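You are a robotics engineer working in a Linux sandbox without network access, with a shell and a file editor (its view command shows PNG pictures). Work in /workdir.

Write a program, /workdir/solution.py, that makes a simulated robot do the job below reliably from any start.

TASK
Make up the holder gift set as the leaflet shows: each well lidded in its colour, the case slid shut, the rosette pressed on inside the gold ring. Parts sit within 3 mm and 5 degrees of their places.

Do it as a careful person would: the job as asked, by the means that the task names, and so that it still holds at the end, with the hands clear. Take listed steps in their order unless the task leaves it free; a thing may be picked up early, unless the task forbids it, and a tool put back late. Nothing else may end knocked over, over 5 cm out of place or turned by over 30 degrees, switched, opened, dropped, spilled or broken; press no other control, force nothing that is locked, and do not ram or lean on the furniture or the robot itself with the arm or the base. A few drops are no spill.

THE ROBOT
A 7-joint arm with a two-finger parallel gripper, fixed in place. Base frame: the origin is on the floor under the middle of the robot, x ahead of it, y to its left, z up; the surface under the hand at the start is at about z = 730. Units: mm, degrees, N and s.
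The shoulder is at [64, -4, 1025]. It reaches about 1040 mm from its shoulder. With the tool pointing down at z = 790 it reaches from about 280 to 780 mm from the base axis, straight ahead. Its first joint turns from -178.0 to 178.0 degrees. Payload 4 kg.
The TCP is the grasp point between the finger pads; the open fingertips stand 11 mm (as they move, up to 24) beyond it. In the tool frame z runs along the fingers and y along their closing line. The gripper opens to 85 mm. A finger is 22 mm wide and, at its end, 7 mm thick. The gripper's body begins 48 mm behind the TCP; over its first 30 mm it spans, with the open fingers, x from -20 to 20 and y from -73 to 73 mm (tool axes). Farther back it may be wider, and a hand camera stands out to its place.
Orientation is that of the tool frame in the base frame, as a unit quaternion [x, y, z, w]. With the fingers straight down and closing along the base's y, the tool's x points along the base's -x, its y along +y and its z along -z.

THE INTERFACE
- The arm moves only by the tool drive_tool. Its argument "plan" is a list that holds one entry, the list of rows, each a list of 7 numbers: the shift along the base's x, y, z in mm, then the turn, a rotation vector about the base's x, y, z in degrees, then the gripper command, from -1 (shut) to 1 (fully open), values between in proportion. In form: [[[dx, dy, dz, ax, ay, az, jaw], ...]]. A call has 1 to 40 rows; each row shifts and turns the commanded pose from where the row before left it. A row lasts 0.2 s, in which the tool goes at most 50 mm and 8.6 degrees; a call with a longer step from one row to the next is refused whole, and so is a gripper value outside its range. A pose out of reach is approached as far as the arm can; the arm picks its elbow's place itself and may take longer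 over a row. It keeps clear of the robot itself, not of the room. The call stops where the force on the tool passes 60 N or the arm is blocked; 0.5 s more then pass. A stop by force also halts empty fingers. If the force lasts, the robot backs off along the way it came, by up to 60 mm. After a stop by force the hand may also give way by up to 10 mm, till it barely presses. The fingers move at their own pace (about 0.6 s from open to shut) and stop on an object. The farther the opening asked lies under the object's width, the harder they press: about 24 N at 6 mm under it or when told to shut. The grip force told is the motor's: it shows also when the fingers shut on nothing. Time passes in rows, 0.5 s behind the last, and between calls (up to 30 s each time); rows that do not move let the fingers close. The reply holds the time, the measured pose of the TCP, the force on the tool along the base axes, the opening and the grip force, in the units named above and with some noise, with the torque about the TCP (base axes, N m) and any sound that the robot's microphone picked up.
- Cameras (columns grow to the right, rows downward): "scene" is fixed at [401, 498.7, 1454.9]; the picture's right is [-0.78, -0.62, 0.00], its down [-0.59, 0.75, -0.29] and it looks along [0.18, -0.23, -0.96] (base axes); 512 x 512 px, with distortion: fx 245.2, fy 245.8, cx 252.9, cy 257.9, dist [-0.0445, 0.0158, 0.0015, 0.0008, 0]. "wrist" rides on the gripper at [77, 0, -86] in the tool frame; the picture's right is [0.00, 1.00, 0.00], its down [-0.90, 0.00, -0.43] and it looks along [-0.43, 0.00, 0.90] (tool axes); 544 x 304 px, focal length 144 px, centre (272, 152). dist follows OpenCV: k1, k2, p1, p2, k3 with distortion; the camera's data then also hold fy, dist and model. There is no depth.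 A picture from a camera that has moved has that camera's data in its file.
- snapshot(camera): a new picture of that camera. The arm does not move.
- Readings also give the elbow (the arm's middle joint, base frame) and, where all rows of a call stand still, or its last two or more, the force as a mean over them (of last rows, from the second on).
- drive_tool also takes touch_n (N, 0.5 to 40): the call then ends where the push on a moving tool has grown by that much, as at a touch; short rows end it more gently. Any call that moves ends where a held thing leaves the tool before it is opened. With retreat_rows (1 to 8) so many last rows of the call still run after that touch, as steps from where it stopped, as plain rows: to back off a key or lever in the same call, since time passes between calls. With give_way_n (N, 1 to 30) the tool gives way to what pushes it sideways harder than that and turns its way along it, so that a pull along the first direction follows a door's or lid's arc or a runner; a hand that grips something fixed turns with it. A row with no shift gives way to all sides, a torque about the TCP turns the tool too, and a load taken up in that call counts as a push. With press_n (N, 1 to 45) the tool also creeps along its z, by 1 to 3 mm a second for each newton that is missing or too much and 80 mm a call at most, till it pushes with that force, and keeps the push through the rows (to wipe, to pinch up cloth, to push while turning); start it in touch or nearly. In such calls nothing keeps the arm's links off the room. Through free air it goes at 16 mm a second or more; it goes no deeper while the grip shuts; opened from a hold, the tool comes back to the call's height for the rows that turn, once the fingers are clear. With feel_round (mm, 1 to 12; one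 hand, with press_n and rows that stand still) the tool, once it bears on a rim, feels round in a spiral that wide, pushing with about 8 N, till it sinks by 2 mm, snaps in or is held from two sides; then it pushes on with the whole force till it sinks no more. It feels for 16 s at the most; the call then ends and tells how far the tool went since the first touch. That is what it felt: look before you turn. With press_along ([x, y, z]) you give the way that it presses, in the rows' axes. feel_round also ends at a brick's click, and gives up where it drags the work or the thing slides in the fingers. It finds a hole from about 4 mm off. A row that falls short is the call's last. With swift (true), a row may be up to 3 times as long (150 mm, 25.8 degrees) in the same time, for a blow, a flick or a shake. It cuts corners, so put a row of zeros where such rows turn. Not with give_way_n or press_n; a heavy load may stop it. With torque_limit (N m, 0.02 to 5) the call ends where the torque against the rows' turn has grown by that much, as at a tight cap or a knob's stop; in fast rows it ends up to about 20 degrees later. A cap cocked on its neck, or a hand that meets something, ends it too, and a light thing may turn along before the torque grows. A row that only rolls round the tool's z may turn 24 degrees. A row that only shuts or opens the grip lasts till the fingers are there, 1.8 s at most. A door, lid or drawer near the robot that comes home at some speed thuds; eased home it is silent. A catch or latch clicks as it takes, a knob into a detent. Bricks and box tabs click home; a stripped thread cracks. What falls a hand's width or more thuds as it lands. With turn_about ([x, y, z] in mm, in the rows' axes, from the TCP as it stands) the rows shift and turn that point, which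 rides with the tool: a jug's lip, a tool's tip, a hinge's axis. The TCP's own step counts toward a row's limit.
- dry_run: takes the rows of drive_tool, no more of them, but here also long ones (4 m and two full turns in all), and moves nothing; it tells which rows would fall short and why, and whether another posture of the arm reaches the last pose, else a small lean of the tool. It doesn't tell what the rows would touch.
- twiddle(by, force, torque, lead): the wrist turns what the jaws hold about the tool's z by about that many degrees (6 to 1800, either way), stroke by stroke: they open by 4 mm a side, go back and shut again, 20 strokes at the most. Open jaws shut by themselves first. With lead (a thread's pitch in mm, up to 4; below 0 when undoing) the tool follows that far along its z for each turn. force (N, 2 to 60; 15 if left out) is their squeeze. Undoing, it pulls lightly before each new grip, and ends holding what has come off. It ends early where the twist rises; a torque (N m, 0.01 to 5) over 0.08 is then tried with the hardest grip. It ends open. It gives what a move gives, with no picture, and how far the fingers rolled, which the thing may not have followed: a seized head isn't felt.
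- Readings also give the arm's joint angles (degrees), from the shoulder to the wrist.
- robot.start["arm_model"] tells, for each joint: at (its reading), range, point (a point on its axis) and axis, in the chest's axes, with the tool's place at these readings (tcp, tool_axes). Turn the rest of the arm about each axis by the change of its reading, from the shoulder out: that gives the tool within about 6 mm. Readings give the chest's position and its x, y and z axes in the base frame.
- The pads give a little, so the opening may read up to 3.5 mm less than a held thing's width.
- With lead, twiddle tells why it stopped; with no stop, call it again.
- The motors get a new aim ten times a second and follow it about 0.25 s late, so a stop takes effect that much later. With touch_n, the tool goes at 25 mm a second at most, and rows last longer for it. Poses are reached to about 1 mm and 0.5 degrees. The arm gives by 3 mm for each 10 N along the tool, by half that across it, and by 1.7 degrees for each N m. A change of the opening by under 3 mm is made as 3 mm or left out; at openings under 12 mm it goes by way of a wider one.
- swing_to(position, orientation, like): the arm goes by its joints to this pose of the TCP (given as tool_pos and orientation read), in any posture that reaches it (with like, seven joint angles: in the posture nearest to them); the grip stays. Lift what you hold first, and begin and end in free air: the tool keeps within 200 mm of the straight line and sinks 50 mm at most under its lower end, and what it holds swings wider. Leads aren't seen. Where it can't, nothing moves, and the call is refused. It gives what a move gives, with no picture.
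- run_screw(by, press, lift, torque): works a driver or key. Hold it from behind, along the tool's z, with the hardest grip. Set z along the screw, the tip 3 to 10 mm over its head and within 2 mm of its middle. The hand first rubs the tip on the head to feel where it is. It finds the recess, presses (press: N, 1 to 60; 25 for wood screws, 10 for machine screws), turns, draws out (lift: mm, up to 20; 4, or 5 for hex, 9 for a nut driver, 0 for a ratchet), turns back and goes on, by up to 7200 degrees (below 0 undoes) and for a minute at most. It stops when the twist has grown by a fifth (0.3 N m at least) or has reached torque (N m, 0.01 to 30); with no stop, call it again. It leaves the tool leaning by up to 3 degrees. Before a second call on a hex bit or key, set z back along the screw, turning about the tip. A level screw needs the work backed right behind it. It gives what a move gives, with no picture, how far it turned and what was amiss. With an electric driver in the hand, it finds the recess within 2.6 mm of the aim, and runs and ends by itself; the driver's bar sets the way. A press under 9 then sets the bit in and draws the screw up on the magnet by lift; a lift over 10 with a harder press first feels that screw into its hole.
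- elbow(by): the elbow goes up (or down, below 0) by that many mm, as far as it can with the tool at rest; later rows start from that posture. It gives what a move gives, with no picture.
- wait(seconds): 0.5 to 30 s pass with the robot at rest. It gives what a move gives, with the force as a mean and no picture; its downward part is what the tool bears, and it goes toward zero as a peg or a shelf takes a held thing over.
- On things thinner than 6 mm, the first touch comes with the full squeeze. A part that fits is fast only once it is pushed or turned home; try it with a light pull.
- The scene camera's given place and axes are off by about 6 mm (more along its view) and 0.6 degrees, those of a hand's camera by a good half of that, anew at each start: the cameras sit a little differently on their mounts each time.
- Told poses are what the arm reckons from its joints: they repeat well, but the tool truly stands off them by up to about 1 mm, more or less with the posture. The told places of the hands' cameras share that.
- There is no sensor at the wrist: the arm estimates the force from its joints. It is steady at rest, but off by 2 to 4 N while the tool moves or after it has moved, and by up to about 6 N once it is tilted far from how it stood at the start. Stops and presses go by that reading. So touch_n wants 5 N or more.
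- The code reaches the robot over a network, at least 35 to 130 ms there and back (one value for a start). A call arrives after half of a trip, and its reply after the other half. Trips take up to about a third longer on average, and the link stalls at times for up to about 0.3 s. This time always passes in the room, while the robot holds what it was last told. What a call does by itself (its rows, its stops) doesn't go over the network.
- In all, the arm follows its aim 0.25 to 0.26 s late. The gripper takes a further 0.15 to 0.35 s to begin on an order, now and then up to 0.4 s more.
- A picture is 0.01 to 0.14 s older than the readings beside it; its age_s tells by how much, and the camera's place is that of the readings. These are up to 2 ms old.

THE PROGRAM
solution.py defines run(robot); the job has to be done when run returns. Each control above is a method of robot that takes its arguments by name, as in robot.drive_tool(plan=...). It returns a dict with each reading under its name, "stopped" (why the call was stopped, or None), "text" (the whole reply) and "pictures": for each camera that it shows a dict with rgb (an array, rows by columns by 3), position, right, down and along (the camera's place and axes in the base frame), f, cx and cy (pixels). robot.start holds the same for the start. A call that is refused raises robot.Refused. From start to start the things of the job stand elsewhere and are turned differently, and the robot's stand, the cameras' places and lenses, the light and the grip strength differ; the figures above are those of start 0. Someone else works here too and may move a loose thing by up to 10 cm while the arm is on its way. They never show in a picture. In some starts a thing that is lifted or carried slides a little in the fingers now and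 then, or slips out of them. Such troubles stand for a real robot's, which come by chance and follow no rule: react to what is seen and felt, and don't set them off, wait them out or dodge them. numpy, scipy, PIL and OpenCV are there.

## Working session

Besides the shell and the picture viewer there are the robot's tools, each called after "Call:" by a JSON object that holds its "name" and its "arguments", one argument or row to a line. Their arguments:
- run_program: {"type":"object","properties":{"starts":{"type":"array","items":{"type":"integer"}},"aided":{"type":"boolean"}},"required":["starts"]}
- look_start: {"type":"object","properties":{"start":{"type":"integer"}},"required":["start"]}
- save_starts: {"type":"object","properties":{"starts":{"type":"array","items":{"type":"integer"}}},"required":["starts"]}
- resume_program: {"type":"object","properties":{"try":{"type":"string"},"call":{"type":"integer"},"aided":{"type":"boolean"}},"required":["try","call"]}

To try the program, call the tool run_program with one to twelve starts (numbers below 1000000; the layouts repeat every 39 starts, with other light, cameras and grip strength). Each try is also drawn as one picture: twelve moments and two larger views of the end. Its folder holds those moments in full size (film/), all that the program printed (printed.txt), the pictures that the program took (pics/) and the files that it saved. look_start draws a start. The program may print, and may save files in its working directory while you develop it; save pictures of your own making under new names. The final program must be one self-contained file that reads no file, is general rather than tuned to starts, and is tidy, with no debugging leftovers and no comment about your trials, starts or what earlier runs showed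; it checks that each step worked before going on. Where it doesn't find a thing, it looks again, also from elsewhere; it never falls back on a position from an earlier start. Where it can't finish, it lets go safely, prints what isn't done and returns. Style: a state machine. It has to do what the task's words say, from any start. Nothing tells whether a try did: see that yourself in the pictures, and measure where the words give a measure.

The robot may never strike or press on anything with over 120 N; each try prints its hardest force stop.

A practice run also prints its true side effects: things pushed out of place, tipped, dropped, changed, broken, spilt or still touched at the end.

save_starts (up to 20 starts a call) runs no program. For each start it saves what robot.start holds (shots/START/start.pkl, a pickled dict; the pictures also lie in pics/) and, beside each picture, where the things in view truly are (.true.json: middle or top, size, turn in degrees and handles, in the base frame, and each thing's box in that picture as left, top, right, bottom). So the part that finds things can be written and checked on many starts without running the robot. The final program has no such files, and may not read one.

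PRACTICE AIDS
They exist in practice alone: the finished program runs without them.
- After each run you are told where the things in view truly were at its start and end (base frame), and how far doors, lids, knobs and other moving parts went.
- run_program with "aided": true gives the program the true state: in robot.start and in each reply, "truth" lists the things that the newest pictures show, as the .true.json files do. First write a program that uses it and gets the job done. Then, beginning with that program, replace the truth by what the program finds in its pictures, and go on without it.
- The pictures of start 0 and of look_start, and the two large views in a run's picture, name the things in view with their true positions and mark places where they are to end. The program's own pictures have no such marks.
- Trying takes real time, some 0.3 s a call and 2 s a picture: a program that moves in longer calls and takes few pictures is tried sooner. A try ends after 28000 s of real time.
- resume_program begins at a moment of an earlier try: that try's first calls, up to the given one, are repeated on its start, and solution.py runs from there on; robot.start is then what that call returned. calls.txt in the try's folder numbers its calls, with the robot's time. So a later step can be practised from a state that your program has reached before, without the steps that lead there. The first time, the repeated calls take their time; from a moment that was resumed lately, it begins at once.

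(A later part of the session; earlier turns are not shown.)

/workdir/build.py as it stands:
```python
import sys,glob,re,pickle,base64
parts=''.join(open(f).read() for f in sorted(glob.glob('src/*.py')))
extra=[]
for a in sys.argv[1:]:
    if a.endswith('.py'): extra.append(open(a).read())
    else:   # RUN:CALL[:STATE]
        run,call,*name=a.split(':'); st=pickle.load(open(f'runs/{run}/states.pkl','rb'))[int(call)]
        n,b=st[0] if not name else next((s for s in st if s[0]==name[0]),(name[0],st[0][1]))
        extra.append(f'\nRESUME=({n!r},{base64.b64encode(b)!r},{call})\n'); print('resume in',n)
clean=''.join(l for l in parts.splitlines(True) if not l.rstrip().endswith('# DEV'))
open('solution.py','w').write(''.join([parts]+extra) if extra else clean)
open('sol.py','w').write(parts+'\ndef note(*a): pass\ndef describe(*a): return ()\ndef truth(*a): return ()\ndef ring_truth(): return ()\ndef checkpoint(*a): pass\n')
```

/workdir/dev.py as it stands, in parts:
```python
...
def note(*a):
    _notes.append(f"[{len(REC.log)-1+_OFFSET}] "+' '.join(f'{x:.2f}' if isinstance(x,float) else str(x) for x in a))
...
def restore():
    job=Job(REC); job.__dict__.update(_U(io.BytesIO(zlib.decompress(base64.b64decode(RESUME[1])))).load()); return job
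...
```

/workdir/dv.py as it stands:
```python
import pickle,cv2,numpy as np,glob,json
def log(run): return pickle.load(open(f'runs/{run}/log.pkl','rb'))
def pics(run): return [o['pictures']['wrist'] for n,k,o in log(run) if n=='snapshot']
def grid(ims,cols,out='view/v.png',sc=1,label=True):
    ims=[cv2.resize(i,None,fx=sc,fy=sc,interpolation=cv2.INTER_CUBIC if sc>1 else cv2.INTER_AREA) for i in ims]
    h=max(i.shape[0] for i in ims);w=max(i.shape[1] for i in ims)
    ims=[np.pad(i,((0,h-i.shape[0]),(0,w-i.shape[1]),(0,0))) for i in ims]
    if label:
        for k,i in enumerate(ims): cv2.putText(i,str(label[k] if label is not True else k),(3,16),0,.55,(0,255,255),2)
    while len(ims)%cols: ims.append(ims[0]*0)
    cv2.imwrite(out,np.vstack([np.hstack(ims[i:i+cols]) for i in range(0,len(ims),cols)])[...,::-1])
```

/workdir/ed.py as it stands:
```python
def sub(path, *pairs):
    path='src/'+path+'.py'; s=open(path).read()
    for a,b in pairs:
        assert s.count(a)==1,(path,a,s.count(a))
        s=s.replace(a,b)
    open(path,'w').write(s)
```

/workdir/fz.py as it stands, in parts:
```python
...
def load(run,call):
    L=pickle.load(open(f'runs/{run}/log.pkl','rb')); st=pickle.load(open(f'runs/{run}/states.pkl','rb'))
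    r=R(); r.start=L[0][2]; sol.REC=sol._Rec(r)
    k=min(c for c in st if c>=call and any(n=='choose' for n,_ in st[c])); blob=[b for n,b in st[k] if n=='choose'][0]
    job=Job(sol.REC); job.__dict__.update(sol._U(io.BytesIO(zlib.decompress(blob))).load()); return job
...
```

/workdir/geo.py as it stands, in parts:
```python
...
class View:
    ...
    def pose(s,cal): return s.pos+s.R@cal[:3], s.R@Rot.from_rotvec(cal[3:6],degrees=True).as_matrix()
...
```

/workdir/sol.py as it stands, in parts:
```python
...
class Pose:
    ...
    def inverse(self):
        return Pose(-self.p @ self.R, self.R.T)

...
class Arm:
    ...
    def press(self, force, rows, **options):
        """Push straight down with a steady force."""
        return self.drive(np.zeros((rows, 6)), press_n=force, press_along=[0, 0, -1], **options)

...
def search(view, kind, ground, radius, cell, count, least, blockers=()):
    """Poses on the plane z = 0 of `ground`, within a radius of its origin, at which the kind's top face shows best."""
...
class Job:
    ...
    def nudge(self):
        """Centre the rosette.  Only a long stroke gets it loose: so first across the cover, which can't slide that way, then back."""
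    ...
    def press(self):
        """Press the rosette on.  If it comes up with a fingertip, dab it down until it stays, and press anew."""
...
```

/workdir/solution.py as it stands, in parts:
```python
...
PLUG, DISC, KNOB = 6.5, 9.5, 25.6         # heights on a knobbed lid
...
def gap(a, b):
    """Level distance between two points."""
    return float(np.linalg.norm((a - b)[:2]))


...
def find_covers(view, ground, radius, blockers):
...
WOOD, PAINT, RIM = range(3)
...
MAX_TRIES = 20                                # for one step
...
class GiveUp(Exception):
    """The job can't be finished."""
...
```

```bash
cd /workdir && grep -v "case \|density\|result\|squeeze" runs/125_start10044/notes.txt | cut -c1-130 | head -60
```

```text
[301]   ring [1.5 2.  0. ] False ERR [0.5 1.4 0.8] yaw -4.8 tilt 0 TRUE [0.4 1.4]
[304]    tips [  1.8 -15.8   2.9] open 48.50 tilt 0.11
[304]   swept True [-0.2  0.8  0.6] [ 0.5 -0.4  0.7] TRUE [ 1.8 -9.9]
[309]    tips [0.  7.  1.4] open 48.80 tilt 0.16
[309]   swept True [ 0.3 -0.5 -0.8] [ 1.6 -3.2  2.9] TRUE [0.4 2.8]
[313]   ring [0. 3. 0.] False ERR [-0.4  1.   1. ] yaw -7.9 tilt 0 TRUE [0.4 2.8]
[316]    tips [  1.1 -17.2   2.5] open 48.50 tilt 0.36
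[316]   swept True [ 0.5  0.1 -0. ] [-0.4 -0.6  1.7] TRUE [  1.1 -10.6]
[321]    tips [-0.   6.8  2.9] open 48.50 tilt 0.26
[321]   swept True [-0.5 -0.   0.5] [-0.1 -0.1  1.9] TRUE [-1.1 -0. ]
[325]   ring [-0.5  0.5  0. ] False ERR [0.2 1.2 0.9] yaw -13.8 tilt 0 TRUE [-1.1 -0. ]
[328]    tips [ -0.2 -12.4   3.7] open 49.10 tilt 0.26
[328]   swept True [-0.5  2.8  1.3] [0.2 2.8 0.1] TRUE [ 0.4 -4.2]
[333]    tips [1.  4.8 2.3] open 50.30 tilt 0.92
[333]   swept True [-0.  -3.8 -0.1] [-0.  -6.9  4.2] TRUE [ 0.4 -4.2]
[337]   ring [ 0.  -2.5  0. ] False ERR [0.3 1.8 1.3] yaw -16.8 tilt 0 TRUE [-0.3 -3.5]
[339]   swept False [ -0.6 -19.5  13.9] [ 0.4 -1.4  1.7] TRUE [-0.3 -3.5]
[342]   ring [-0.5 -2.5  0. ] False ERR [-0.4  1.7  1.1] yaw -16.9 tilt 0 TRUE [-0.3 -3.5]
[345]    tips [ 0.3 19.6  1.7] open 48.50 tilt 0.11
[345]   swept True [-0.1 -0.3 -0.8] [0.1 0.1 2.1] TRUE [-1.1 12.7]
[350]    tips [ 1.7 -3.9  2.5] open 48.50 tilt 0.23
[350]   swept True [ 0.3  0.4 -0.1] [0.6 0.6 1.5] TRUE [-0.3  3.5]
[354]   ring [0.  3.5 0. ] False ERR [-0.1  0.5  0.8] yaw 20.2 tilt 0 TRUE [-0.3  3.5]
[357]    tips [  1.3 -19.2   1.9] open 48.50 tilt 0.11
[357]   swept True [-0.2 -0.2 -0.3] [1.8 1.6 0.3] TRUE [ -1.1 -11.3]
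[362]    tips [0.4 5.6 1.4] open 48.50 tilt 0.11
[362]   swept True [-1.1  0.3 -0.8] [-0.4 -1.4  1.6] TRUE [-0.3 -2.1]
[366]   ring [-0.5 -1.5  0. ] False ERR [0.4 1.1 0.9] yaw 22.2 tilt 0 TRUE [-0.3 -2.1]
[369]    tips [ 1.2 19.7  1.9] open 48.50 tilt 0.16
[369]   swept True [-0.1  0.  -0.4] [-0.6  0.3  1.4] TRUE [-1.1 12.7]
[374]    tips [ 2.  -4.9  2.8] open 48.50 tilt 0.11
[374]   swept True [-0.  -0.5  0.4] [-1.3 -0.9  1.7] TRUE [0.4 2.8]
[378]   ring [0.  3.5 0. ] False ERR [-0.4  0.9  0.2] yaw 20.2 tilt 0 TRUE [0.4 2.8]
[381]    tips [  2.4 -19.3   2.1] open 48.80 tilt 0.11
[381]   swept True [ 0.5 -0.1  0.4] [0.2 2.8 1.6] TRUE [ -0.3 -12. ]
[386]    tips [1.8 4.2 0.6] open 48.50 tilt 0.26
[386]   swept True [-0.1 -0.7 -1.1] [ 0.  -0.   1.8] TRUE [-1.1 -2.8]
[390]   ring [-0.5 -2.5  0. ] False ERR [-0.1  0.9  1. ] yaw 22.2 tilt 0 TRUE [-1.1 -2.8]
```

```bash
cd /workdir && python3 - <<'E'
from ed import sub
sub('h_job',
('''        """Centre the rosette.  Only a long stroke gets it loose: so first across the cover, which can't slide that way, then back."""
        arm, ring = self.arm, self.step.base.result.pose
        x, y, _ = ring.inverse()(self.target.pose.p)
        self.nudges += 1
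''','''        """Centre the rosette.  Only a long stroke gets it loose: so first across the cover, which can't slide that way, then back.

        The last stroke always comes from the same side, so that it leaves the cover at the same end of its play.
        """
        arm, ring = self.arm, self.step.base.result.pose
        x, y, _ = ring.inverse()(self.target.pose.p)
        if self.nudges > 1 and abs(y) < 6:
            self.overrun = float(np.clip(self.overrun + 0.4 * y, -3, 3))
        self.nudges += 1
'''),
('''        way = ring([(x, y, 0), (x, np.copysign(11, -y), 0), (0, 0, 0)])
''','''        stops = [y] if y > 13 else [y, -11, 14] if y > 0 else [y, 14]
        way = ring([(x, stop, 0) for stop in stops] + [(0, -self.overrun, 0)])
'''),
('''        self.nudges = 0

''','''        self.nudges, self.overrun = 0, 0.0        # centrings of the rosette so far, and how far past the middle they aim

'''))
E
cat > exp48.py <<'E'
def main(robot):
    job=restore(); job.arm.note(robot.start); job.overrun=0.0
    state=job.check_top
    for k in range(N_CYCLES):
        while state not in (job.nudge,job.press): state=state()
        if state==job.press and k%3==2:
            state=job.press()
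            while state not in (job.nudge,job.choose): state=state()
        state=job.nudge(); note('overrun',job.overrun)
    state()
N_CYCLES=14
E
python3 build.py dev.py 124_start10044:299:check_top exp48.py
```

```text
resume in check_top
```

Call:
{"name": "resume_program", "arguments": {
  "try": "123_start10044",
  "call": 546,
  "aided": true
}}

```text
start 10044: the program ran to its end; ended at 1460 s after 241 calls; force stops 0; side effects: none; picture: runs/126_start10044/film.png
truly, at the start (base frame, mm): waxed holder block middle [202.0, 366.0, 746.0], turned 115.0 degrees; waxed holder block middle [280.0, 281.0, 746.0], turned 72.0 degrees; waxed holder block middle [399.0, 204.0, 746.0], turned 51.0 degrees; knobbed lid middle [389.0, 83.0, 743.0], turned 112.0 degrees; knobbed lid middle [667.0, 99.0, 743.0], turned 12.0 degrees; knobbed lid middle [500.0, 0.0, 743.0], turned -53.0 degrees; knobbed lid middle [422.0, 387.0, 743.0], turned -120.0 degrees; knobbed lid middle [498.0, 128.0, 743.0], turned 116.0 degrees; knobbed lid middle [549.0, 77.0, 743.0], turned -39.0 degrees; sliding fretwork lid middle [700.0, -155.0, 751.0], turned -35.0 degrees; stick-on rosette middle [348.0, 419.0, 740.0], turned 14.0 degrees; presentation case middle [561.0, 250.0, 766.0], turned -45.0 degrees; leaflet middle [727.0, 436.0, 863.0], turned -53.0 degrees
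truly, at the end (base frame, mm): waxed holder block middle [612.0, 199.0, 752.0], turned 45.0 degrees; waxed holder block middle [512.0, 297.0, 752.0], turned 45.0 degrees; knobbed lid middle [528.0, 313.0, 775.0], turned 126.0 degrees; knobbed lid middle [497.0, 282.0, 775.0], turned 25.0 degrees; knobbed lid middle [626.0, 214.0, 774.0], turned 124.0 degrees; knobbed lid middle [597.0, 184.0, 775.0], turned -25.0 degrees; sliding fretwork lid middle [564.0, 244.0, 802.0], turned -45.0 degrees; stick-on rosette middle [553.0, 240.0, 806.0], turned -157.0 degrees; presentation case middle [561.0, 248.0, 766.0], turned -45.0 degrees; leaflet middle [727.0, 436.0, 863.0], turned -53.0 degrees
```

```bash
cd /workdir && cat > ng.py <<'E'
import sys,glob,re
for d in sorted(glob.glob(f'runs/{sys.argv[1]}_*')):
    out=''
    for l in open(d+'/notes.txt'):
        t=l.split('TRUE')[-1].strip().replace('  ',' ')
        if 'swept' in l: out+=('s' if 'True' in l.split('[',2)[1] else 'STOP')+t+' '
        elif 'overrun' in l: out+='o'+l.split()[-1]+' '
        elif 'pressed' in l: out+='P '
        elif 'home' in l: out+='H '
        elif '  ring' in l: print(out,'-> seen',re.search(r'ring (\[.*?\])',l)[1],'true',t); out=''
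E
python3 ng.py 126
```

```text
 -> seen [1. 8. 0.] true [1.1 7.8]
s[ 0.4 -11.3] s[-0.3 12. ] s[-1.8 -0.7] o0.00  -> seen [-1. -1.  0.] true [-1.8 -0.7]
s[-3.2 13.4] s[-1.1 4.2] o0.00  -> seen [-0.5  5.   0. ] true [-1.1 4.2]
s[ -1.8 -10.6] s[-1.8 9.2] s[-0.3 -2.1] o2.00  -> seen [-0.5 -1.5  0. ] true [-0.3 -2.1]
s[-1.1 11.3] s[ 0.4 -1.4] o1.40  -> seen [ 0.5 -1.5  0. ] true [ 0.4 -1.4]
s[ 0.4 11.3] s[ 0.4 -1.4] o0.80  -> seen [-0.5 -1.   0. ] true [ 0.4 -1.4]
P  -> seen [-0.5 -1.   0. ] true [-1.1 -1.4]
s[-0.3 12. ] s[-0.3 2.1] o0.40  -> seen [0. 2. 0.] true [-1.1 1.4]
s[ -1.1 -11.3] s[-0.3 12. ] s[-0.3 -2.1] o1.20  -> seen [ 0. -2.  0.] true [-0.3 -2.1]
s[-1.1 12.7] s[-0.3 -0.7] o0.40  -> seen [ 0.  -0.5  0. ] true [-0.3 -0.7]
P P P  -> seen [0. 0. 0.] true [-1.1 -0. ]
P  -> seen [-0.5  0.   0. ] true [-1.1 -0. ]
s[-0.3 12. ] s[ 0.4 -1.4] o0.40  -> seen [ 0.5 -1.   0. ] true [ 0.4 -1.4]
s[ 1.1 12. ] s[-1.1 -1.4] o-0.00  -> seen [-0.5 -1.   0. ] true [-1.1 -1.4]
s[-0.3 9.2] s[ 0.4 -0. ] o-0.40  -> seen [0.  0.5 0. ] true [ 0.4 -0. ]
P  -> seen [0.  0.5 0. ] true [ 0.4 -0. ]
s[ -0.3 -10.6] s[-1.1 8.5] s[ 0.4 -0. ] o-0.20  -> seen [0.  0.5 0. ] true [ 0.4 -0. ]
s[ -0.3 -10.6] s[-1.1 9.9] s[-0.3 0.7] o0.00  -> seen [-0.5  1.   0. ] true [-0.3 0.7]
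s[ -0.3 -10.6] STOP[ -0.3 -10.6] o0.40  -> seen [-1.  -9.5  0. ] true [ -0.3 -10.6]
```

```bash
cd /workdir; python3 build.py dev.py 117_start9027:646:check_top exp48.py
```

```text
resume in check_top
```

Call:
{"name": "resume_program", "arguments": {
  "try": "117_start9027",
  "call": 648,
  "aided": true
}}

```text
start 9027: the program ran to its end; ended at 1504 s after 247 calls; force stops 0; side effects: none; picture: runs/127_start9027/film.png
truly, at the start (base frame, mm): waxed holder block middle [590.0, 610.0, 746.0], turned -29.0 degrees; waxed holder block middle [425.0, 537.0, 746.0], turned 76.0 degrees; waxed holder block middle [392.0, 255.0, 746.0], turned -35.0 degrees; knobbed lid middle [489.0, 168.0, 743.0], turned -40.0 degrees; knobbed lid middle [351.0, 346.0, 743.0], turned -73.0 degrees; knobbed lid middle [561.0, 63.0, 743.0], turned -36.0 degrees; knobbed lid middle [500.0, 459.0, 743.0], turned -70.0 degrees; knobbed lid middle [589.0, 208.0, 743.0], turned -25.0 degrees; knobbed lid middle [618.0, 118.0, 743.0], turned 106.0 degrees; sliding fretwork lid middle [757.0, 55.0, 747.0], turned 64.0 degrees; stick-on rosette middle [342.0, 581.0, 740.0], turned -25.0 degrees; presentation case middle [631.0, 320.0, 766.0], turned -45.0 degrees
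truly, at the end (base frame, mm): waxed holder block middle [580.0, 370.0, 752.0], turned 45.0 degrees; waxed holder block middle [679.0, 271.0, 752.0], turned 45.0 degrees; knobbed lid middle [663.0, 256.0, 775.0], turned -26.0 degrees; knobbed lid middle [565.0, 355.0, 775.0], turned -93.0 degrees; knobbed lid middle [695.0, 287.0, 775.0], turned -10.0 degrees; knobbed lid middle [595.0, 384.0, 775.0], turned 120.0 degrees; sliding fretwork lid middle [633.0, 316.0, 802.0], turned -45.0 degrees; stick-on rosette middle [632.0, 321.0, 806.0], turned -20.0 degrees; presentation case middle [630.0, 320.0, 766.0], turned -45.0 degrees; leaflet middle [822.0, 407.0, 863.0], turned -49.0 degrees
```

```bash
cd /workdir && python3 ng.py 127
```

```text
 -> seen [ -6.5 -29.    0. ] true [ -6.7 -29.7]
s[-6. 10.6] s[-0.3 -2.1] o0.00 H  -> seen [0. 0. 0.] true [-1.8 -2.1]
s[-1.1 9.9] s[-1.1 -2.8] o0.00  -> seen [ 0. -1.  0.] true [-1.1 -2.8]
P  -> seen [-0.5 -2.5  0. ] true [-1.1 -2.8]
s[-1.8 10.6] s[-0.3 0.7] o-1.00  -> seen [0.  1.5 0. ] true [-0.3 0.7]
s[ -1.1 -12.7] s[-1.8 6.4] s[-1.8 -2.1] o-0.40  -> seen [-0.5 -0.5  0. ] true [-1.8 -2.1]
s[-2.5 11.3] s[-1.1 -0. ] o-0.60  -> seen [0. 1. 0.] true [-1.1 -0. ]
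P  -> seen [0.  0.5 0. ] true [-1.1 -0. ]
s[ -1.8 -12. ] s[-2.5 11.3] s[-2.5 -0. ] o-0.40  -> seen [-1.   1.5  0. ] true [-2.5 -0. ]
s[ -1.8 -13.4] s[-2.5 11.3] s[ 0.4 -1.4] o0.20  -> seen [ 0.5 -1.5  0. ] true [ 0.4 -1.4]
s[-0.3 10.6] s[-1.8 -2.1] o-0.40 H  -> seen [-0.5 -1.   0. ] true [-1.8 -2.1]
P  -> seen [-0.5 -1.   0. ] true [-1.8 -2.1]
s[-1.1 11.3] s[-1.1 -0. ] o-0.80  -> seen [-0.5  1.   0. ] true [-1.1 -0. ]
s[ -2.5 -12.7] s[-1.8 10.6] s[-1.1 -2.8] o-0.40  -> seen [ 0.  -1.5  0. ] true [-1.1 -2.8]
s[-0.3 9.2] s[-0.3 -2.1] o-1.00  -> seen [ 0.5 -1.   0. ] true [-0.3 -2.1]
P  -> seen [ 0.5 -2.   0. ] true [-0.3 -2.1]
s[ 0.4 11.3] s[-1.1 2.8] o-1.80  -> seen [0. 3. 0.] true [-1.1 2.8]
s[ -1.1 -12.7] s[-1.1 9.9] s[-1.1 -4.2] o-0.60  -> seen [-0.5 -4.   0. ] true [-1.1 -5.7]
s[-1.1 8.5] s[0.4 2.8] o-2.20  -> seen [0.5 4.  0. ] true [0.4 2.8]
```

```bash
cd /workdir && python3 - <<'E'
import glob,re,numpy as np,collections
per=collections.defaultdict(list)
for f in sorted(glob.glob('runs/*/notes.txt')):
    run=int(f[5:8])
    if run<76: continue
    for l in open(f):
        m=re.search(r'  ring \[(.*?)\].*TRUE \[(.*?)\]',l)
        if m:
            s=np.array(m[1].split(),float)[:2]; t=np.array(m[2].split(),float)
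            if np.hypot(*t)<7: per[f.split('start')[1].split('/')[0]].append(s-t)
M=np.array([np.mean(v,0) for v in per.values()])
print(len(M),'starts; mean',M.mean(0).round(2),'sd',M.std(0).round(2))
for k,v in per.items():
    if len(v)>5: print(k,len(v),np.mean(v,0).round(2),np.std(v,0).round(2))
E
sed -n '/^def match_fretwork/,/^def /p' src/f_find.py | head -30; grep -n "PETAL_SHARE" src/*.py | head -3
```

```text
37 starts; mean [0.29 0.15] sd [0.46 0.54]
32 6 [-0.07  0.15] [0.38 0.05]
3004 44 [0.42 0.12] [0.44 0.53]
4043 7 [ 0.4 -0.2] [0.44 0.59]
9027 23 [0.78 1.05] [0.59 0.59]
10044 28 [0.21 0.39] [0.52 0.3 ]
def match_fretwork(view, cover, slack):
    """The cover, slid in its own plane by up to `slack` to where the fretwork agrees best; scored by that."""
    image, clear, steps = view.plan(cover.pose, 102 + slack, FRETWORK_CELL)
    measure = image @ np.float32((0.8, 0.2, -0.7))
    margin = (len(steps) - len(FRETWORK)) // 2 - int(slack / FRETWORK_CELL)
    weight = clear.astype(np.float32)
    mean = cv2.GaussianBlur(measure * weight, (0, 0), 14) / (cv2.GaussianBlur(weight, (0, 0), 14) + 1e-3)
    scores = cv2.matchTemplate(((measure - mean) * weight)[margin:-margin], FRETWORK, cv2.TM_CCOEFF_NORMED)
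    _, score, _, where = cv2.minMaxLoc(scores)
    shift = (where - (np.array(scores.shape[::-1]) - 1) / 2) * FRETWORK_CELL
    return Thing(COVER, cover.pose.nudged([*shift, 0, 0, 0, 0]), score)


def settle_cover(cover, view, blockers):
src/f_find.py:129:PETAL_SHARE = np.interp(np.hypot(*np.mgrid[-30:30.1:0.5, -30:30.1:0.5]), (19, 27), (1, 0)).astype(np.float32)
src/f_find.py:147:    fit = 2 * cv2.filter2D(wood * gold, -1, PETAL_SHARE) - cv2.filter2D(wood, -1, PETAL_SHARE ** 2)
```

```bash
cd /workdir && python3 - <<'E'
from ed import sub
sub('h_job',
('''        if miss > (2.6 if self.pressed else 2.1) and self.nudges < MAX_TRIES:
            return self.nudge
        if not self.pressed:
            return self.press
        if miss > 3:
            raise GiveUp("the rosette is off the ring's middle")
''','''        if miss > (2.3 if self.pressed else 1.9) and self.nudges < MAX_TRIES:
            return self.nudge
        if miss > 3:
            raise GiveUp("the rosette is off the ring's middle")
        if not self.pressed:
            return self.press
'''))
E
python3 build.py && sed -n '892p;1355p' solution.py
```

```text
             (DISC + 1, 12, 0, 1, 7, PAINT, 10), (DISC, 18.5, 0, 1, 5, PAINT), (8, 21, 1, 0, 5, PAINT, 20), (PLUG, 20.5, 0.7, -0.7, 3, PAINT, 20),
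            covers += [cover for plane in planes if gap(plane.p, centre) < radius + 120 for cover in find_covers(view, plane, 70, self.bulk)]
```

```bash
cd /workdir && sed -n '889,896p' solution.py; grep -n "DISC + 1, 12" src/*.py | cut -c1-40
```

```text
def lid_skin():
    """Normals are bent away from where the disc would hide the point."""
    bands = ((KNOB, 4, 0, 1, 6, PAINT, 5), (22, 6.5, 1, 0.4, 7, PAINT, 8), (15, 6.5, 0.8, 0.7, 7, PAINT, 8),
             (DISC + 1, 12, 0, 1, 7, PAINT, 10), (DISC, 18.5, 0, 1, 5, PAINT), (8, 21, 1, 0, 5, PAINT, 20), (PLUG, 20.5, 0.7, -0.7, 3, PAINT, 20),
             (3, 18.5, 1, -0.3, 6, WOOD), (0, 16, 0, -1, 6, WOOD), (0, 8, 0, -1, 11, WOOD, 8),
             (DISC, 21, 0, 1, 4, RIM), (0, 18.5, 0, -1, 4, RIM), (KNOB - 0.5, 6, 0, 1, 12, RIM, 10))
    return Skin(Z * 9, np.pi * 21 ** 2, rings([20], 8), [Skin.band(Z * z, *band) for z, *band in bands])

src/f_strays.py:41:             (DISC + 
```

```bash
cd /workdir && python3 - <<'E'
from ed import sub
sub('f_strays',
('''(8, 21, 1, 0, 5, PAINT, 20), (PLUG, 20.5, 0.7, -0.7, 3, PAINT, 20),
             (3, 18.5,''','''(8, 21, 1, 0, 5, PAINT, 20),
             (PLUG, 20.5, 0.7, -0.7, 3, PAINT, 20), (3, 18.5,'''))
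sub('g_plan',
('''            covers += [cover for plane in planes if gap(plane.p, centre) < radius + 120 for cover in find_covers(view, plane, 70, self.bulk)]
''','''            covers += [cover for plane in planes if gap(plane.p, centre) < radius + 120
                       for cover in find_covers(view, plane, 70, self.bulk)]
'''))
E
python3 build.py && cp solution.py final_v6.py && python3 -c "import solution" && awk 'length>140' solution.py | wc -l && grep -c "DEV" solution.py
```

```text
0
0
```

Call:
{"name": "run_program", "arguments": {
  "starts": [10047,10048,10049,10050,10051,10052,10053,10054,10055,10056,10057,10058]
}}

```text
start 10047: the program ran to its end; ended at 206 s after 100 calls; force stops 0; side effects: none; picture: runs/128_start10047/film.png
truly, at the start (base frame, mm): waxed holder block middle [388.0, 553.0, 746.0], turned -155.0 degrees; waxed holder block middle [298.0, 447.0, 746.0], turned 58.0 degrees; waxed holder block middle [351.0, 384.0, 746.0], turned 33.0 degrees; knobbed lid middle [377.0, 302.0, 743.0], turned 179.0 degrees; knobbed lid middle [459.0, 249.0, 743.0], turned -30.0 degrees; knobbed lid middle [501.0, 187.0, 743.0], turned -48.0 degrees; knobbed lid middle [466.0, 398.0, 743.0], turned 24.0 degrees; knobbed lid middle [516.0, 339.0, 743.0], turned -11.0 degrees; knobbed lid middle [670.0, 331.0, 743.0], turned -155.0 degrees; sliding fretwork lid middle [711.0, 151.0, 749.0], turned -118.0 degrees; stick-on rosette middle [373.0, 705.0, 740.0], turned -169.0 degrees; presentation case middle [561.0, 462.0, 766.0], turned -45.0 degrees
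truly, at the end (base frame, mm): waxed holder block middle [611.0, 413.0, 752.0], turned -135.0 degrees; waxed holder block middle [560.0, 462.0, 752.0], turned 45.0 degrees; waxed holder block middle [512.0, 511.0, 752.0], turned 45.0 degrees; knobbed lid middle [527.0, 527.0, 775.0], turned 166.0 degrees; knobbed lid middle [459.0, 249.0, 743.0], turned -30.0 degrees; knobbed lid middle [501.0, 187.0, 743.0], turned -48.0 degrees; knobbed lid middle [466.0, 398.0, 743.0], turned 24.0 degrees; knobbed lid middle [516.0, 339.0, 743.0], turned -11.0 degrees; knobbed lid middle [670.0, 331.0, 743.0], turned -155.0 degrees; sliding fretwork lid middle [711.0, 151.0, 749.0], turned -118.0 degrees; stick-on rosette middle [373.0, 705.0, 740.0], turned -169.0 degrees; presentation case middle [561.0, 462.0, 766.0], turned -45.0 degrees; leaflet middle [681.0, 659.0, 863.0], turned -45.0 degrees
Stopped: a fallen yellow lid lies where the fingers can't get at it
Not done: yellow lid on the far well of block 2
Not done: green lid on the far well of block 3
Not done: yellow lid on the near well of block 1
Not done: green lid on the near well of block 2
Not done: red lid on the near well of block 3
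Not done: case slid shut
Not done: rosette pressed on

start 10048: the program ran to its end; ended at 559 s after 312 calls; force stops 0; side effects: none; picture: runs/128_start10048/film.png
truly, at the start (base frame, mm): waxed holder block middle [296.0, 473.0, 746.0], turned -151.0 degrees; waxed holder block middle [347.0, 384.0, 746.0], turned 30.0 degrees; waxed holder block middle [374.0, 300.0, 746.0], turned 49.0 degrees; knobbed lid middle [406.0, 181.0, 743.0], turned -149.0 degrees; knobbed lid middle [538.0, 21.0, 743.0], turned -150.0 degrees; knobbed lid middle [631.0, -75.0, 743.0], turned 128.0 degrees; knobbed lid middle [461.0, 270.0, 743.0], turned -60.0 degrees; knobbed lid middle [504.0, 200.0, 743.0], turned -23.0 degrees; knobbed lid middle [473.0, 90.0, 743.0], turned 178.0 degrees; sliding fretwork lid middle [750.0, 18.0, 747.0], turned 109.0 degrees; stick-on rosette middle [281.0, 240.0, 740.0], turned 37.0 degrees; presentation case middle [561.0, 320.0, 766.0], turned -45.0 degrees
truly, at the end (base frame, mm): waxed holder block middle [610.0, 272.0, 752.0], turned -135.0 degrees; waxed holder block middle [512.0, 371.0, 752.0], turned 45.0 degrees; knobbed lid middle [528.0, 386.0, 775.0], turned -134.0 degrees; knobbed lid middle [497.0, 355.0, 775.0], turned -45.0 degrees; knobbed lid middle [626.0, 288.0, 775.0], turned -23.0 degrees; knobbed lid middle [596.0, 257.0, 775.0], turned -166.0 degrees; sliding fretwork lid middle [564.0, 319.0, 802.0], turned -45.0 degrees; stick-on rosette middle [562.0, 322.0, 806.0], turned -141.0 degrees; presentation case middle [560.0, 321.0, 766.0], turned -45.0 degrees; leaflet middle [685.0, 560.0, 863.0], turned -35.0 degrees

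start 10049: the program ran to its end; ended at 595 s after 327 calls; force stops 0; side effects: none; picture: runs/128_start10049/film.png
truly, at the start (base frame, mm): waxed holder block middle [460.0, 591.0, 746.0], turned 90.0 degrees; waxed holder block middle [298.0, 287.0, 746.0], turned 48.0 degrees; waxed holder block middle [397.0, 235.0, 746.0], turned 116.0 degrees; knobbed lid middle [355.0, 172.0, 743.0], turned 42.0 degrees; knobbed lid middle [553.0, 126.0, 743.0], turned -37.0 degrees; knobbed lid middle [481.0, 102.0, 743.0], turned -73.0 degrees; knobbed lid middle [258.0, 408.0, 743.0], turned 24.0 degrees; knobbed lid middle [716.0, 180.0, 743.0], turned 64.0 degrees; knobbed lid middle [524.0, 216.0, 743.0], turned -45.0 degrees; sliding fretwork lid middle [648.0, -3.0, 752.0], turned -45.0 degrees; stick-on rosette middle [406.0, 425.0, 740.0], turned -26.0 degrees; wooden collar middle [136.0, 519.0, 754.0], turned -49.0 degrees; narrow ribbon reel middle [95.0, 560.0, 763.0], turned 130.0 degrees; narrow ribbon reel middle [54.0, 601.0, 763.0], turned 130.0 degrees; narrow ribbon reel middle [13.0, 642.0, 763.0], turned 130.0 degrees; stop peg middle [-57.0, 676.0, 758.0], turned -45.0 degrees
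truly, at the end (base frame, mm): waxed holder block middle [609.0, 271.0, 752.0], turned 45.0 degrees; waxed holder block middle [510.0, 369.0, 752.0], turned 45.0 degrees; knobbed lid middle [525.0, 383.0, 775.0], turned 82.0 degrees; knobbed lid middle [494.0, 353.0, 775.0], turned 9.0 degrees; knobbed lid middle [625.0, 286.0, 775.0], turned 80.0 degrees; knobbed lid middle [594.0, 255.0, 774.0], turned -56.0 degrees; sliding fretwork lid middle [562.0, 317.0, 802.0], turned -45.0 degrees; stick-on rosette middle [558.0, 321.0, 806.0], turned 147.0 degrees; presentation case middle [559.0, 320.0, 766.0], turned -45.0 degrees; leaflet middle [766.0, 423.0, 863.0], turned -40.0 degrees

start 10050: the program ran to its end; ended at 595 s after 308 calls; force stops 0; side effects: none; picture: runs/128_start10050/film.png
truly, at the start (base frame, mm): waxed holder block middle [260.0, 552.0, 746.0], turned -12.0 degrees; waxed holder block middle [328.0, 368.0, 746.0], turned -152.0 degrees; waxed holder block middle [193.0, 486.0, 746.0], turned 139.0 degrees; knobbed lid middle [508.0, 120.0, 743.0], turned 103.0 degrees; knobbed lid middle [499.0, 228.0, 743.0], turned 19.0 degrees; knobbed lid middle [486.0, 550.0, 743.0], turned -119.0 degrees; knobbed lid middle [446.0, 180.0, 743.0], turned -42.0 degrees; knobbed lid middle [443.0, 274.0, 743.0], turned 169.0 degrees; knobbed lid middle [647.0, 192.0, 743.0], turned -13.0 degrees; sliding fretwork lid middle [743.0, 44.0, 750.0], turned 132.0 degrees; stick-on rosette middle [475.0, 679.0, 740.0], turned 81.0 degrees; presentation case middle [561.0, 391.0, 766.0], turned -45.0 degrees
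truly, at the end (base frame, mm): waxed holder block middle [610.0, 343.0, 752.0], turned -135.0 degrees; waxed holder block middle [511.0, 441.0, 752.0], turned 45.0 degrees; knobbed lid middle [595.0, 327.0, 775.0], turned 119.0 degrees; knobbed lid middle [495.0, 426.0, 775.0], turned -27.0 degrees; knobbed lid middle [624.0, 358.0, 774.0], turned 169.0 degrees; knobbed lid middle [526.0, 458.0, 775.0], turned 16.0 degrees; sliding fretwork lid middle [563.0, 388.0, 802.0], turned -45.0 degrees; stick-on rosette middle [560.0, 392.0, 806.0], turned -90.0 degrees; presentation case middle [560.0, 392.0, 766.0], turned -45.0 degrees; leaflet middle [729.0, 547.0, 863.0], turned -50.0 degrees

start 10051: the program ran to its end; ended at 560 s after 320 calls; force stops 0; side effects: none; picture: runs/128_start10051/film.png
truly, at the start (base frame, mm): waxed holder block middle [325.0, 329.0, 746.0], turned 142.0 degrees; waxed holder block middle [392.0, 440.0, 746.0], turned -4.0 degrees; waxed holder block middle [178.0, 354.0, 746.0], turned -4.0 degrees; knobbed lid middle [443.0, 169.0, 743.0], turned -31.0 degrees; knobbed lid middle [687.0, 39.0, 743.0], turned 179.0 degrees; knobbed lid middle [514.0, 32.0, 743.0], turned -144.0 degrees; knobbed lid middle [488.0, 116.0, 743.0], turned -64.0 degrees; knobbed lid middle [325.0, 218.0, 743.0], turned 84.0 degrees; sliding fretwork lid middle [648.0, -73.0, 752.0], turned -45.0 degrees; stick-on rosette middle [314.0, 549.0, 740.0], turned -126.0 degrees
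truly, at the end (base frame, mm): waxed holder block middle [610.0, 200.0, 752.0], turned -135.0 degrees; waxed holder block middle [510.0, 298.0, 752.0], turned 45.0 degrees; knobbed lid middle [594.0, 185.0, 775.0], turned -30.0 degrees; knobbed lid middle [495.0, 282.0, 775.0], turned -114.0 degrees; knobbed lid middle [625.0, 214.0, 775.0], turned -64.0 degrees; knobbed lid middle [526.0, 313.0, 775.0], turned 68.0 degrees; sliding fretwork lid middle [563.0, 247.0, 802.0], turned -45.0 degrees; stick-on rosette middle [560.0, 250.0, 806.0], turned 77.0 degrees; presentation case middle [560.0, 250.0, 766.0], turned -45.0 degrees; leaflet middle [810.0, 318.0, 863.0], turned -58.0 degrees

start 10052: the program ran to its end; ended at 535 s after 300 calls; force stops 0; side effects: none; picture: runs/128_start10052/film.png
truly, at the start (base frame, mm): waxed holder block middle [415.0, 599.0, 746.0], turned -40.0 degrees; waxed holder block middle [442.0, 367.0, 746.0], turned 72.0 degrees; waxed holder block middle [499.0, 254.0, 746.0], turned -41.0 degrees; knobbed lid middle [362.0, 427.0, 743.0], turned -119.0 degrees; knobbed lid middle [568.0, 292.0, 743.0], turned -164.0 degrees; knobbed lid middle [583.0, 110.0, 743.0], turned -40.0 degrees; knobbed lid middle [636.0, 49.0, 743.0], turned 174.0 degrees; knobbed lid middle [623.0, 209.0, 743.0], turned 108.0 degrees; knobbed lid middle [863.0, 264.0, 743.0], turned -61.0 degrees; sliding fretwork lid middle [863.0, 32.0, 747.0], turned 139.0 degrees; stick-on rosette middle [478.0, 499.0, 740.0], turned 19.0 degrees; presentation case middle [667.0, 356.0, 766.0], turned -45.0 degrees; wooden collar middle [242.0, 554.0, 754.0], turned -49.0 degrees; narrow ribbon reel middle [201.0, 595.0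, 763.0], turned 130.0 degrees
truly, at the end (base frame, mm): waxed holder block middle [716.0, 308.0, 752.0], turned -135.0 degrees; waxed holder block middle [617.0, 405.0, 752.0], turned 45.0 degrees; knobbed lid middle [632.0, 422.0, 775.0], turned -149.0 degrees; knobbed lid middle [731.0, 324.0, 775.0], turned -25.0 degrees; knobbed lid middle [602.0, 390.0, 775.0], turned -157.0 degrees; knobbed lid middle [701.0, 293.0, 775.0], turned -31.0 degrees; sliding fretwork lid middle [670.0, 354.0, 802.0], turned -45.0 degrees; stick-on rosette middle [666.0, 357.0, 806.0], turned -3.0 degrees; presentation case middle [666.0, 356.0, 766.0], turned -45.0 degrees; leaflet middle [907.0, 466.0, 863.0], turned -47.0 degrees

start 10053: the program ran to its end; ended at 589 s after 338 calls; force stops 0; side effects: none; picture: runs/128_start10053/film.png
truly, at the start (base frame, mm): waxed holder block middle [313.0, 505.0, 746.0], turned -72.0 degrees; waxed holder block middle [252.0, 385.0, 746.0], turned -19.0 degrees; waxed holder block middle [337.0, 265.0, 746.0], turned 166.0 degrees; knobbed lid middle [368.0, 172.0, 743.0], turned -41.0 degrees; knobbed lid middle [451.0, 66.0, 743.0], turned -39.0 degrees; knobbed lid middle [510.0, -5.0, 743.0], turned 93.0 degrees; knobbed lid middle [455.0, 491.0, 743.0], turned -125.0 degrees; knobbed lid middle [563.0, 64.0, 743.0], turned 31.0 degrees; knobbed lid middle [452.0, 205.0, 743.0], turned -110.0 degrees; sliding fretwork lid middle [679.0, -63.0, 748.0], turned -115.0 degrees; stick-on rosette middle [387.0, 433.0, 740.0], turned 47.0 degrees; presentation case middle [561.0, 250.0, 766.0], turned -45.0 degrees
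truly, at the end (base frame, mm): waxed holder block middle [511.0, 299.0, 752.0], turned -135.0 degrees; waxed holder block middle [610.0, 200.0, 752.0], turned 45.0 degrees; knobbed lid middle [527.0, 314.0, 775.0], turned -41.0 degrees; knobbed lid middle [626.0, 215.0, 775.0], turned 113.0 degrees; knobbed lid middle [497.0, 284.0, 775.0], turned -140.0 degrees; knobbed lid middle [596.0, 184.0, 775.0], turned -111.0 degrees; sliding fretwork lid middle [563.0, 246.0, 802.0], turned -45.0 degrees; stick-on rosette middle [559.0, 250.0, 806.0], turned -111.0 degrees; presentation case middle [560.0, 249.0, 766.0], turned -45.0 degrees; leaflet middle [818.0, 346.0, 863.0], turned -29.0 degrees

start 10054: the program ran to its end; ended at 580 s after 324 calls; force stops 0; side effects: none; picture: runs/128_start10054/film.png
truly, at the start (base frame, mm): waxed holder block middle [265.0, 508.0, 746.0], turned -147.0 degrees; waxed holder block middle [382.0, 389.0, 746.0], turned -118.0 degrees; waxed holder block middle [441.0, 252.0, 746.0], turned -49.0 degrees; knobbed lid middle [794.0, 246.0, 743.0], turned -79.0 degrees; knobbed lid middle [499.0, 171.0, 743.0], turned -41.0 degrees; knobbed lid middle [538.0, 110.0, 743.0], turned -153.0 degrees; knobbed lid middle [307.0, 327.0, 743.0], turned 69.0 degrees; knobbed lid middle [576.0, 198.0, 743.0], turned -98.0 degrees; knobbed lid middle [622.0, 128.0, 743.0], turned -14.0 degrees; sliding fretwork lid middle [727.0, 39.0, 748.0], turned 26.0 degrees; stick-on rosette middle [457.0, 592.0, 740.0], turned -167.0 degrees; presentation case middle [596.0, 356.0, 766.0], turned -45.0 degrees
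truly, at the end (base frame, mm): waxed holder block middle [546.0, 404.0, 752.0], turned -135.0 degrees; waxed holder block middle [646.0, 306.0, 752.0], turned 45.0 degrees; knobbed lid middle [631.0, 292.0, 775.0], turned -65.0 degrees; knobbed lid middle [661.0, 321.0, 775.0], turned -138.0 degrees; knobbed lid middle [529.0, 389.0, 775.0], turned 55.0 degrees; knobbed lid middle [560.0, 420.0, 775.0], turned 15.0 degrees; sliding fretwork lid middle [598.0, 353.0, 802.0], turned -45.0 degrees; stick-on rosette middle [595.0, 357.0, 806.0], turned -1.0 degrees; presentation case middle [595.0, 356.0, 766.0], turned -45.0 degrees; leaflet middle [776.0, 544.0, 863.0], turned -41.0 degrees

start 10055: the program ran to its end; ended at 202 s after 74 calls; force stops 0; side effects: none; picture: runs/128_start10055/film.png
truly, at the start (base frame, mm): waxed holder block middle [453.0, 304.0, 746.0], turned 129.0 degrees; waxed holder block middle [263.0, 630.0, 746.0], turned -44.0 degrees; waxed holder block middle [449.0, 617.0, 746.0], turned 87.0 degrees; knobbed lid middle [259.0, 389.0, 743.0], turned 146.0 degrees; knobbed lid middle [571.0, 209.0, 743.0], turned 84.0 degrees; knobbed lid middle [484.0, 182.0, 743.0], turned -37.0 degrees; knobbed lid middle [317.0, 313.0, 743.0], turned 114.0 degrees; knobbed lid middle [420.0, 517.0, 743.0], turned -115.0 degrees; knobbed lid middle [733.0, 296.0, 743.0], turned 128.0 degrees; sliding fretwork lid middle [713.0, 15.0, 753.0], turned 141.0 degrees; stick-on rosette middle [338.0, 545.0, 740.0], turned -26.0 degrees; presentation case middle [561.0, 391.0, 766.0], turned -45.0 degrees
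truly, at the end (base frame, mm): waxed holder block middle [453.0, 304.0, 746.0], turned 129.0 degrees; waxed holder block middle [263.0, 630.0, 746.0], turned -44.0 degrees; waxed holder block middle [449.0, 617.0, 746.0], turned 87.0 degrees; knobbed lid middle [259.0, 389.0, 743.0], turned 146.0 degrees; knobbed lid middle [571.0, 209.0, 743.0], turned 84.0 degrees; knobbed lid middle [484.0, 182.0, 743.0], turned -37.0 degrees; knobbed lid middle [317.0, 313.0, 743.0], turned 114.0 degrees; knobbed lid middle [420.0, 517.0, 743.0], turned -115.0 degrees; knobbed lid middle [733.0, 296.0, 743.0], turned 128.0 degrees; sliding fretwork lid middle [713.0, 15.0, 753.0], turned 141.0 degrees; stick-on rosette middle [338.0, 545.0, 740.0], turned -26.0 degrees; presentation case middle [561.0, 391.0, 766.0], turned -45.0 degrees; leaflet middle [831.0, 450.0, 863.0], turned -52.0 degrees
Stopped: no block is to be seen
Not done: block in pocket 1
Not done: block in pocket 2
Not done: block in pocket 3
Not done: red lid on the far well of block 1
Not done: yellow lid on the far well of block 2
Not done: green lid on the far well of block 3
Not done: yellow lid on the near well of block 1
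Not done: green lid on the near well of block 2
Not done: red lid on the near well of block 3
Not done: case slid shut
Not done: rosette pressed on

start 10056: the program ran to its end; ended at 595 s after 345 calls; force stops 0; side effects: none; picture: runs/128_start10056/film.png
truly, at the start (base frame, mm): waxed holder block middle [274.0, 266.0, 746.0], turned -139.0 degrees; waxed holder block middle [321.0, 473.0, 746.0], turned 33.0 degrees; waxed holder block middle [408.0, 162.0, 746.0], turned 47.0 degrees; knobbed lid middle [422.0, 49.0, 743.0], turned 139.0 degrees; knobbed lid middle [618.0, 22.0, 743.0], turned -51.0 degrees; knobbed lid middle [527.0, -4.0, 743.0], turned -39.0 degrees; knobbed lid middle [503.0, 149.0, 743.0], turned 17.0 degrees; knobbed lid middle [395.0, 343.0, 743.0], turned -146.0 degrees; knobbed lid middle [526.0, 79.0, 743.0], turned 41.0 degrees; sliding fretwork lid middle [713.0, -131.0, 752.0], turned -31.0 degrees; stick-on rosette middle [512.0, 394.0, 740.0], turned -111.0 degrees; wooden collar middle [171.0, 413.0, 754.0], turned -49.0 degrees; narrow ribbon reel middle [130.0, 454.0, 763.0], turned 130.0 degrees; narrow ribbon reel middle [89.0, 495.0, 763.0], turned 130.0 degrees
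truly, at the end (base frame, mm): waxed holder block middle [546.0, 263.0, 752.0], turned -135.0 degrees; waxed holder block middle [644.0, 164.0, 752.0], turned 45.0 degrees; knobbed lid middle [628.0, 149.0, 775.0], turned 155.0 degrees; knobbed lid middle [531.0, 247.0, 774.0], turned 33.0 degrees; knobbed lid middle [660.0, 179.0, 775.0], turned -176.0 degrees; knobbed lid middle [561.0, 277.0, 774.0], turned 56.0 degrees; sliding fretwork lid middle [598.0, 212.0, 802.0], turned -45.0 degrees; stick-on rosette middle [594.0, 214.0, 806.0], turned -116.0 degrees; presentation case middle [595.0, 215.0, 766.0], turned -45.0 degrees; leaflet middle [732.0, 438.0, 863.0], turned -57.0 degrees

start 10057: the program ran to its end; ended at 583 s after 315 calls; force stops 0; side effects: none; picture: runs/128_start10057/film.png
truly, at the start (base frame, mm): waxed holder block middle [361.0, 399.0, 746.0], turned 160.0 degrees; waxed holder block middle [418.0, 278.0, 746.0], turned 45.0 degrees; waxed holder block middle [491.0, 246.0, 746.0], turned -151.0 degrees; knobbed lid middle [314.0, 316.0, 743.0], turned 140.0 degrees; knobbed lid middle [637.0, 93.0, 743.0], turned -30.0 degrees; knobbed lid middle [589.0, 39.0, 743.0], turned -91.0 degrees; knobbed lid middle [420.0, 499.0, 743.0], turned 89.0 degrees; knobbed lid middle [542.0, 189.0, 743.0], turned -120.0 degrees; knobbed lid middle [771.0, 95.0, 743.0], turned -18.0 degrees; sliding fretwork lid middle [857.0, -72.0, 749.0], turned 85.0 degrees; stick-on rosette middle [584.0, 526.0, 740.0], turned -172.0 degrees; wooden collar middle [242.0, 484.0, 754.0], turned -49.0 degrees; narrow ribbon reel middle [201.0, 525.0, 763.0], turned 130.0 degrees; narrow ribbon reel middle [160.0, 566.0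, 763.0], turned 130.0 degrees; presentation case middle [667.0, 285.0, 766.0], turned -45.0 degrees; narrow ribbon reel middle [119.0, 607.0, 763.0], turned 130.0 degrees
truly, at the end (base frame, mm): waxed holder block middle [716.0, 236.0, 752.0], turned -135.0 degrees; waxed holder block middle [618.0, 334.0, 752.0], turned -135.0 degrees; knobbed lid middle [632.0, 350.0, 775.0], turned 125.0 degrees; knobbed lid middle [603.0, 319.0, 775.0], turned -15.0 degrees; knobbed lid middle [731.0, 251.0, 775.0], turned -120.0 degrees; knobbed lid middle [700.0, 220.0, 774.0], turned 11.0 degrees; sliding fretwork lid middle [670.0, 282.0, 802.0], turned -45.0 degrees; stick-on rosette middle [667.0, 284.0, 806.0], turned 179.0 degrees; presentation case middle [666.0, 285.0, 766.0], turned -45.0 degrees; leaflet middle [883.0, 379.0, 863.0], turned -57.0 degrees

start 10058: the program ran to its end; ended at 472 s after 249 calls; force stops 0; side effects: set lid on the floor; picture: runs/128_start10058/film.png
truly, at the start (base frame, mm): waxed holder block middle [291.0, 400.0, 746.0], turned 18.0 degrees; waxed holder block middle [507.0, 386.0, 746.0], turned 49.0 degrees; waxed holder block middle [428.0, 247.0, 746.0], turned -136.0 degrees; knobbed lid middle [468.0, 182.0, 743.0], turned -22.0 degrees; knobbed lid middle [542.0, 120.0, 743.0], turned -25.0 degrees; knobbed lid middle [595.0, 38.0, 743.0], turned -30.0 degrees; knobbed lid middle [555.0, 230.0, 743.0], turned -124.0 degrees; knobbed lid middle [629.0, 169.0, 743.0], turned -44.0 degrees; knobbed lid middle [643.0, 99.0, 743.0], turned -51.0 degrees; sliding fretwork lid middle [818.0, -34.0, 751.0], turned -5.0 degrees; stick-on rosette middle [531.0, 535.0, 740.0], turned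 -35.0 degrees; wooden collar middle [242.0, 484.0, 754.0], turned -49.0 degrees; narrow ribbon reel middle [201.0, 525.0, 763.0], turned 130.0 degrees; narrow ribbon reel middle [160.0, 566.0, 763.0], turned 130.0 degrees; narrow ribbon reel middle [119.0, 607.0, 763.0], turned 130.0 degrees
truly, at the end (base frame, mm): waxed holder block middle [618.0, 333.0, 752.0], turned 45.0 degrees; waxed holder block middle [669.0, 284.0, 752.0], turned 45.0 degrees; waxed holder block middle [718.0, 235.0, 752.0], turned -135.0 degrees; knobbed lid middle [324.0, -46.0, 13.0], turned -83.0 degrees; knobbed lid middle [685.0, 300.0, 775.0], turned -10.0 degrees; knobbed lid middle [654.0, 268.0, 775.0], turned 0.0 degrees; knobbed lid middle [601.0, 318.0, 775.0], turned -120.0 degrees; knobbed lid middle [733.0, 250.0, 775.0], turned -44.0 degrees; knobbed lid middle [633.0, 349.0, 775.0], turned -35.0 degrees; sliding fretwork lid middle [818.0, -34.0, 751.0], turned -5.0 degrees; stick-on rosette middle [531.0, 535.0, 740.0], turned -35.0 degrees; presentation case middle [667.0, 284.0, 766.0], turned -45.0 degrees; leaflet middle [804.0, 494.0, 863.0], turned -38.0 degrees
Stopped: a fallen red lid lies where the fingers can't get at it
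Not done: red lid on the near well of block 3
Not done: case slid shut
Not done: rosette pressed on
```

```bash
cd /workdir; python3 - <<'E'
import glob,json,cv2,numpy as np
d='runs/128_start10055'
js=sorted(glob.glob(d+'/pics/*_wrist.json'))
ims=[]
for j in js[1:10]:
    m=json.load(open(j)); print(j[-14:-11],[round(v) for v in m['position']],end='; ')
    a=cv2.resize(cv2.imread(j[:-4]+'png'),(408,228),interpolation=cv2.INTER_AREA); cv2.putText(a,j[-14:-11],(4,16),0,0.55,(255,255,255),2); ims.append(a)
cv2.imwrite('tmp.png',np.vstack([np.hstack(ims[i:i+3]) for i in range(0,len(ims),3)]))
E
cat rp.py | head -30
```

```text
004 [428, 370, 1130]; 006 [540, 367, 1028]; 009 [559, 337, 958]; 012 [502, 366, 967]; 014 [571, 400, 957]; 017 [683, 115, 1100]; 019 [484, 312, 1100]; 022 [285, 510, 1100]; 025 [285, 510, 1020]; from sol import *
from dv import *
import re
np.set_printoptions(suppress=True,precision=2,linewidth=160)
def views(run):
    txt=open(f'runs/{run}/notes.txt').read()
    m=re.search(r'case \[(.*?)\] (\S+) \S+ \[(.*?)\]',txt)
    eye=Eye(); L=log(run); out={}; op=85
    for i,(n,k,o) in enumerate(L):
        if 'gripper_width' in o: op=o['gripper_width']
        if n=='snapshot':
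            if eye.grey is None: eye.grey=View(o['pictures']['wrist'],eye,op).grey; eye.mount=np.array(m[3].split(','),float)
            v=View(o['pictures']['wrist'],eye,op); v.truth=o.get('truth'); v.rgb=o['pictures']['wrist']['rgb']; v.opening=op; out[i]=v
    return out,Thing(CASE,flat(*map(float,m[1].split(',')),float(m[2])))
def draw(v,things,sc=2,crop=None,mask=False,allpts=False):
    im=np.clip(v.image*130,0,255)
    if mask: im[v.clear==0]+=(0,0,50)
    im=cv2.resize(np.clip(im,0,255).astype(np.uint8),None,fx=sc,fy=sc,interpolation=cv2.INTER_CUBIC)
    for t in things:
        P=t.pose(t.kind.outline.point); ok=v.sees(P,t.solids)|allpts
        for q in v.project(P[ok]):
            if np.abs(q).max()<3000: cv2.circle(im,tuple(((q+.5)*sc-.5).round().astype(int)),0 if sc<3 else 1,(0,255,255),-1)
    if crop is not None:
        c=((v.project(crop[0]) if len(crop[0])==3 else np.array(crop[0]))*sc).astype(int); w,h=crop[1:]
        a=int(np.clip(c[0]-w//2,0,im.shape[1]-w));b=int(np.clip(c[1]-h//2,0,im.shape[0]-h)); im=im[b:b+h,a:a+w]
    return np.ascontiguousarray(im)
def ortho(v,pose,xr,yr,res,grid=5,gain=170):
    xs=np.arange(xr[0],xr[1],res); ys=np.arange(yr[1],yr[0],-res)
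    P=pose(np.stack([*np.meshgrid(xs,ys),np.zeros((len(ys),len(xs)))],-1))
    im=(255*np.clip(v.sample(v.project(P))*gain/255,0,1)**.7).astype(np.uint8)
```

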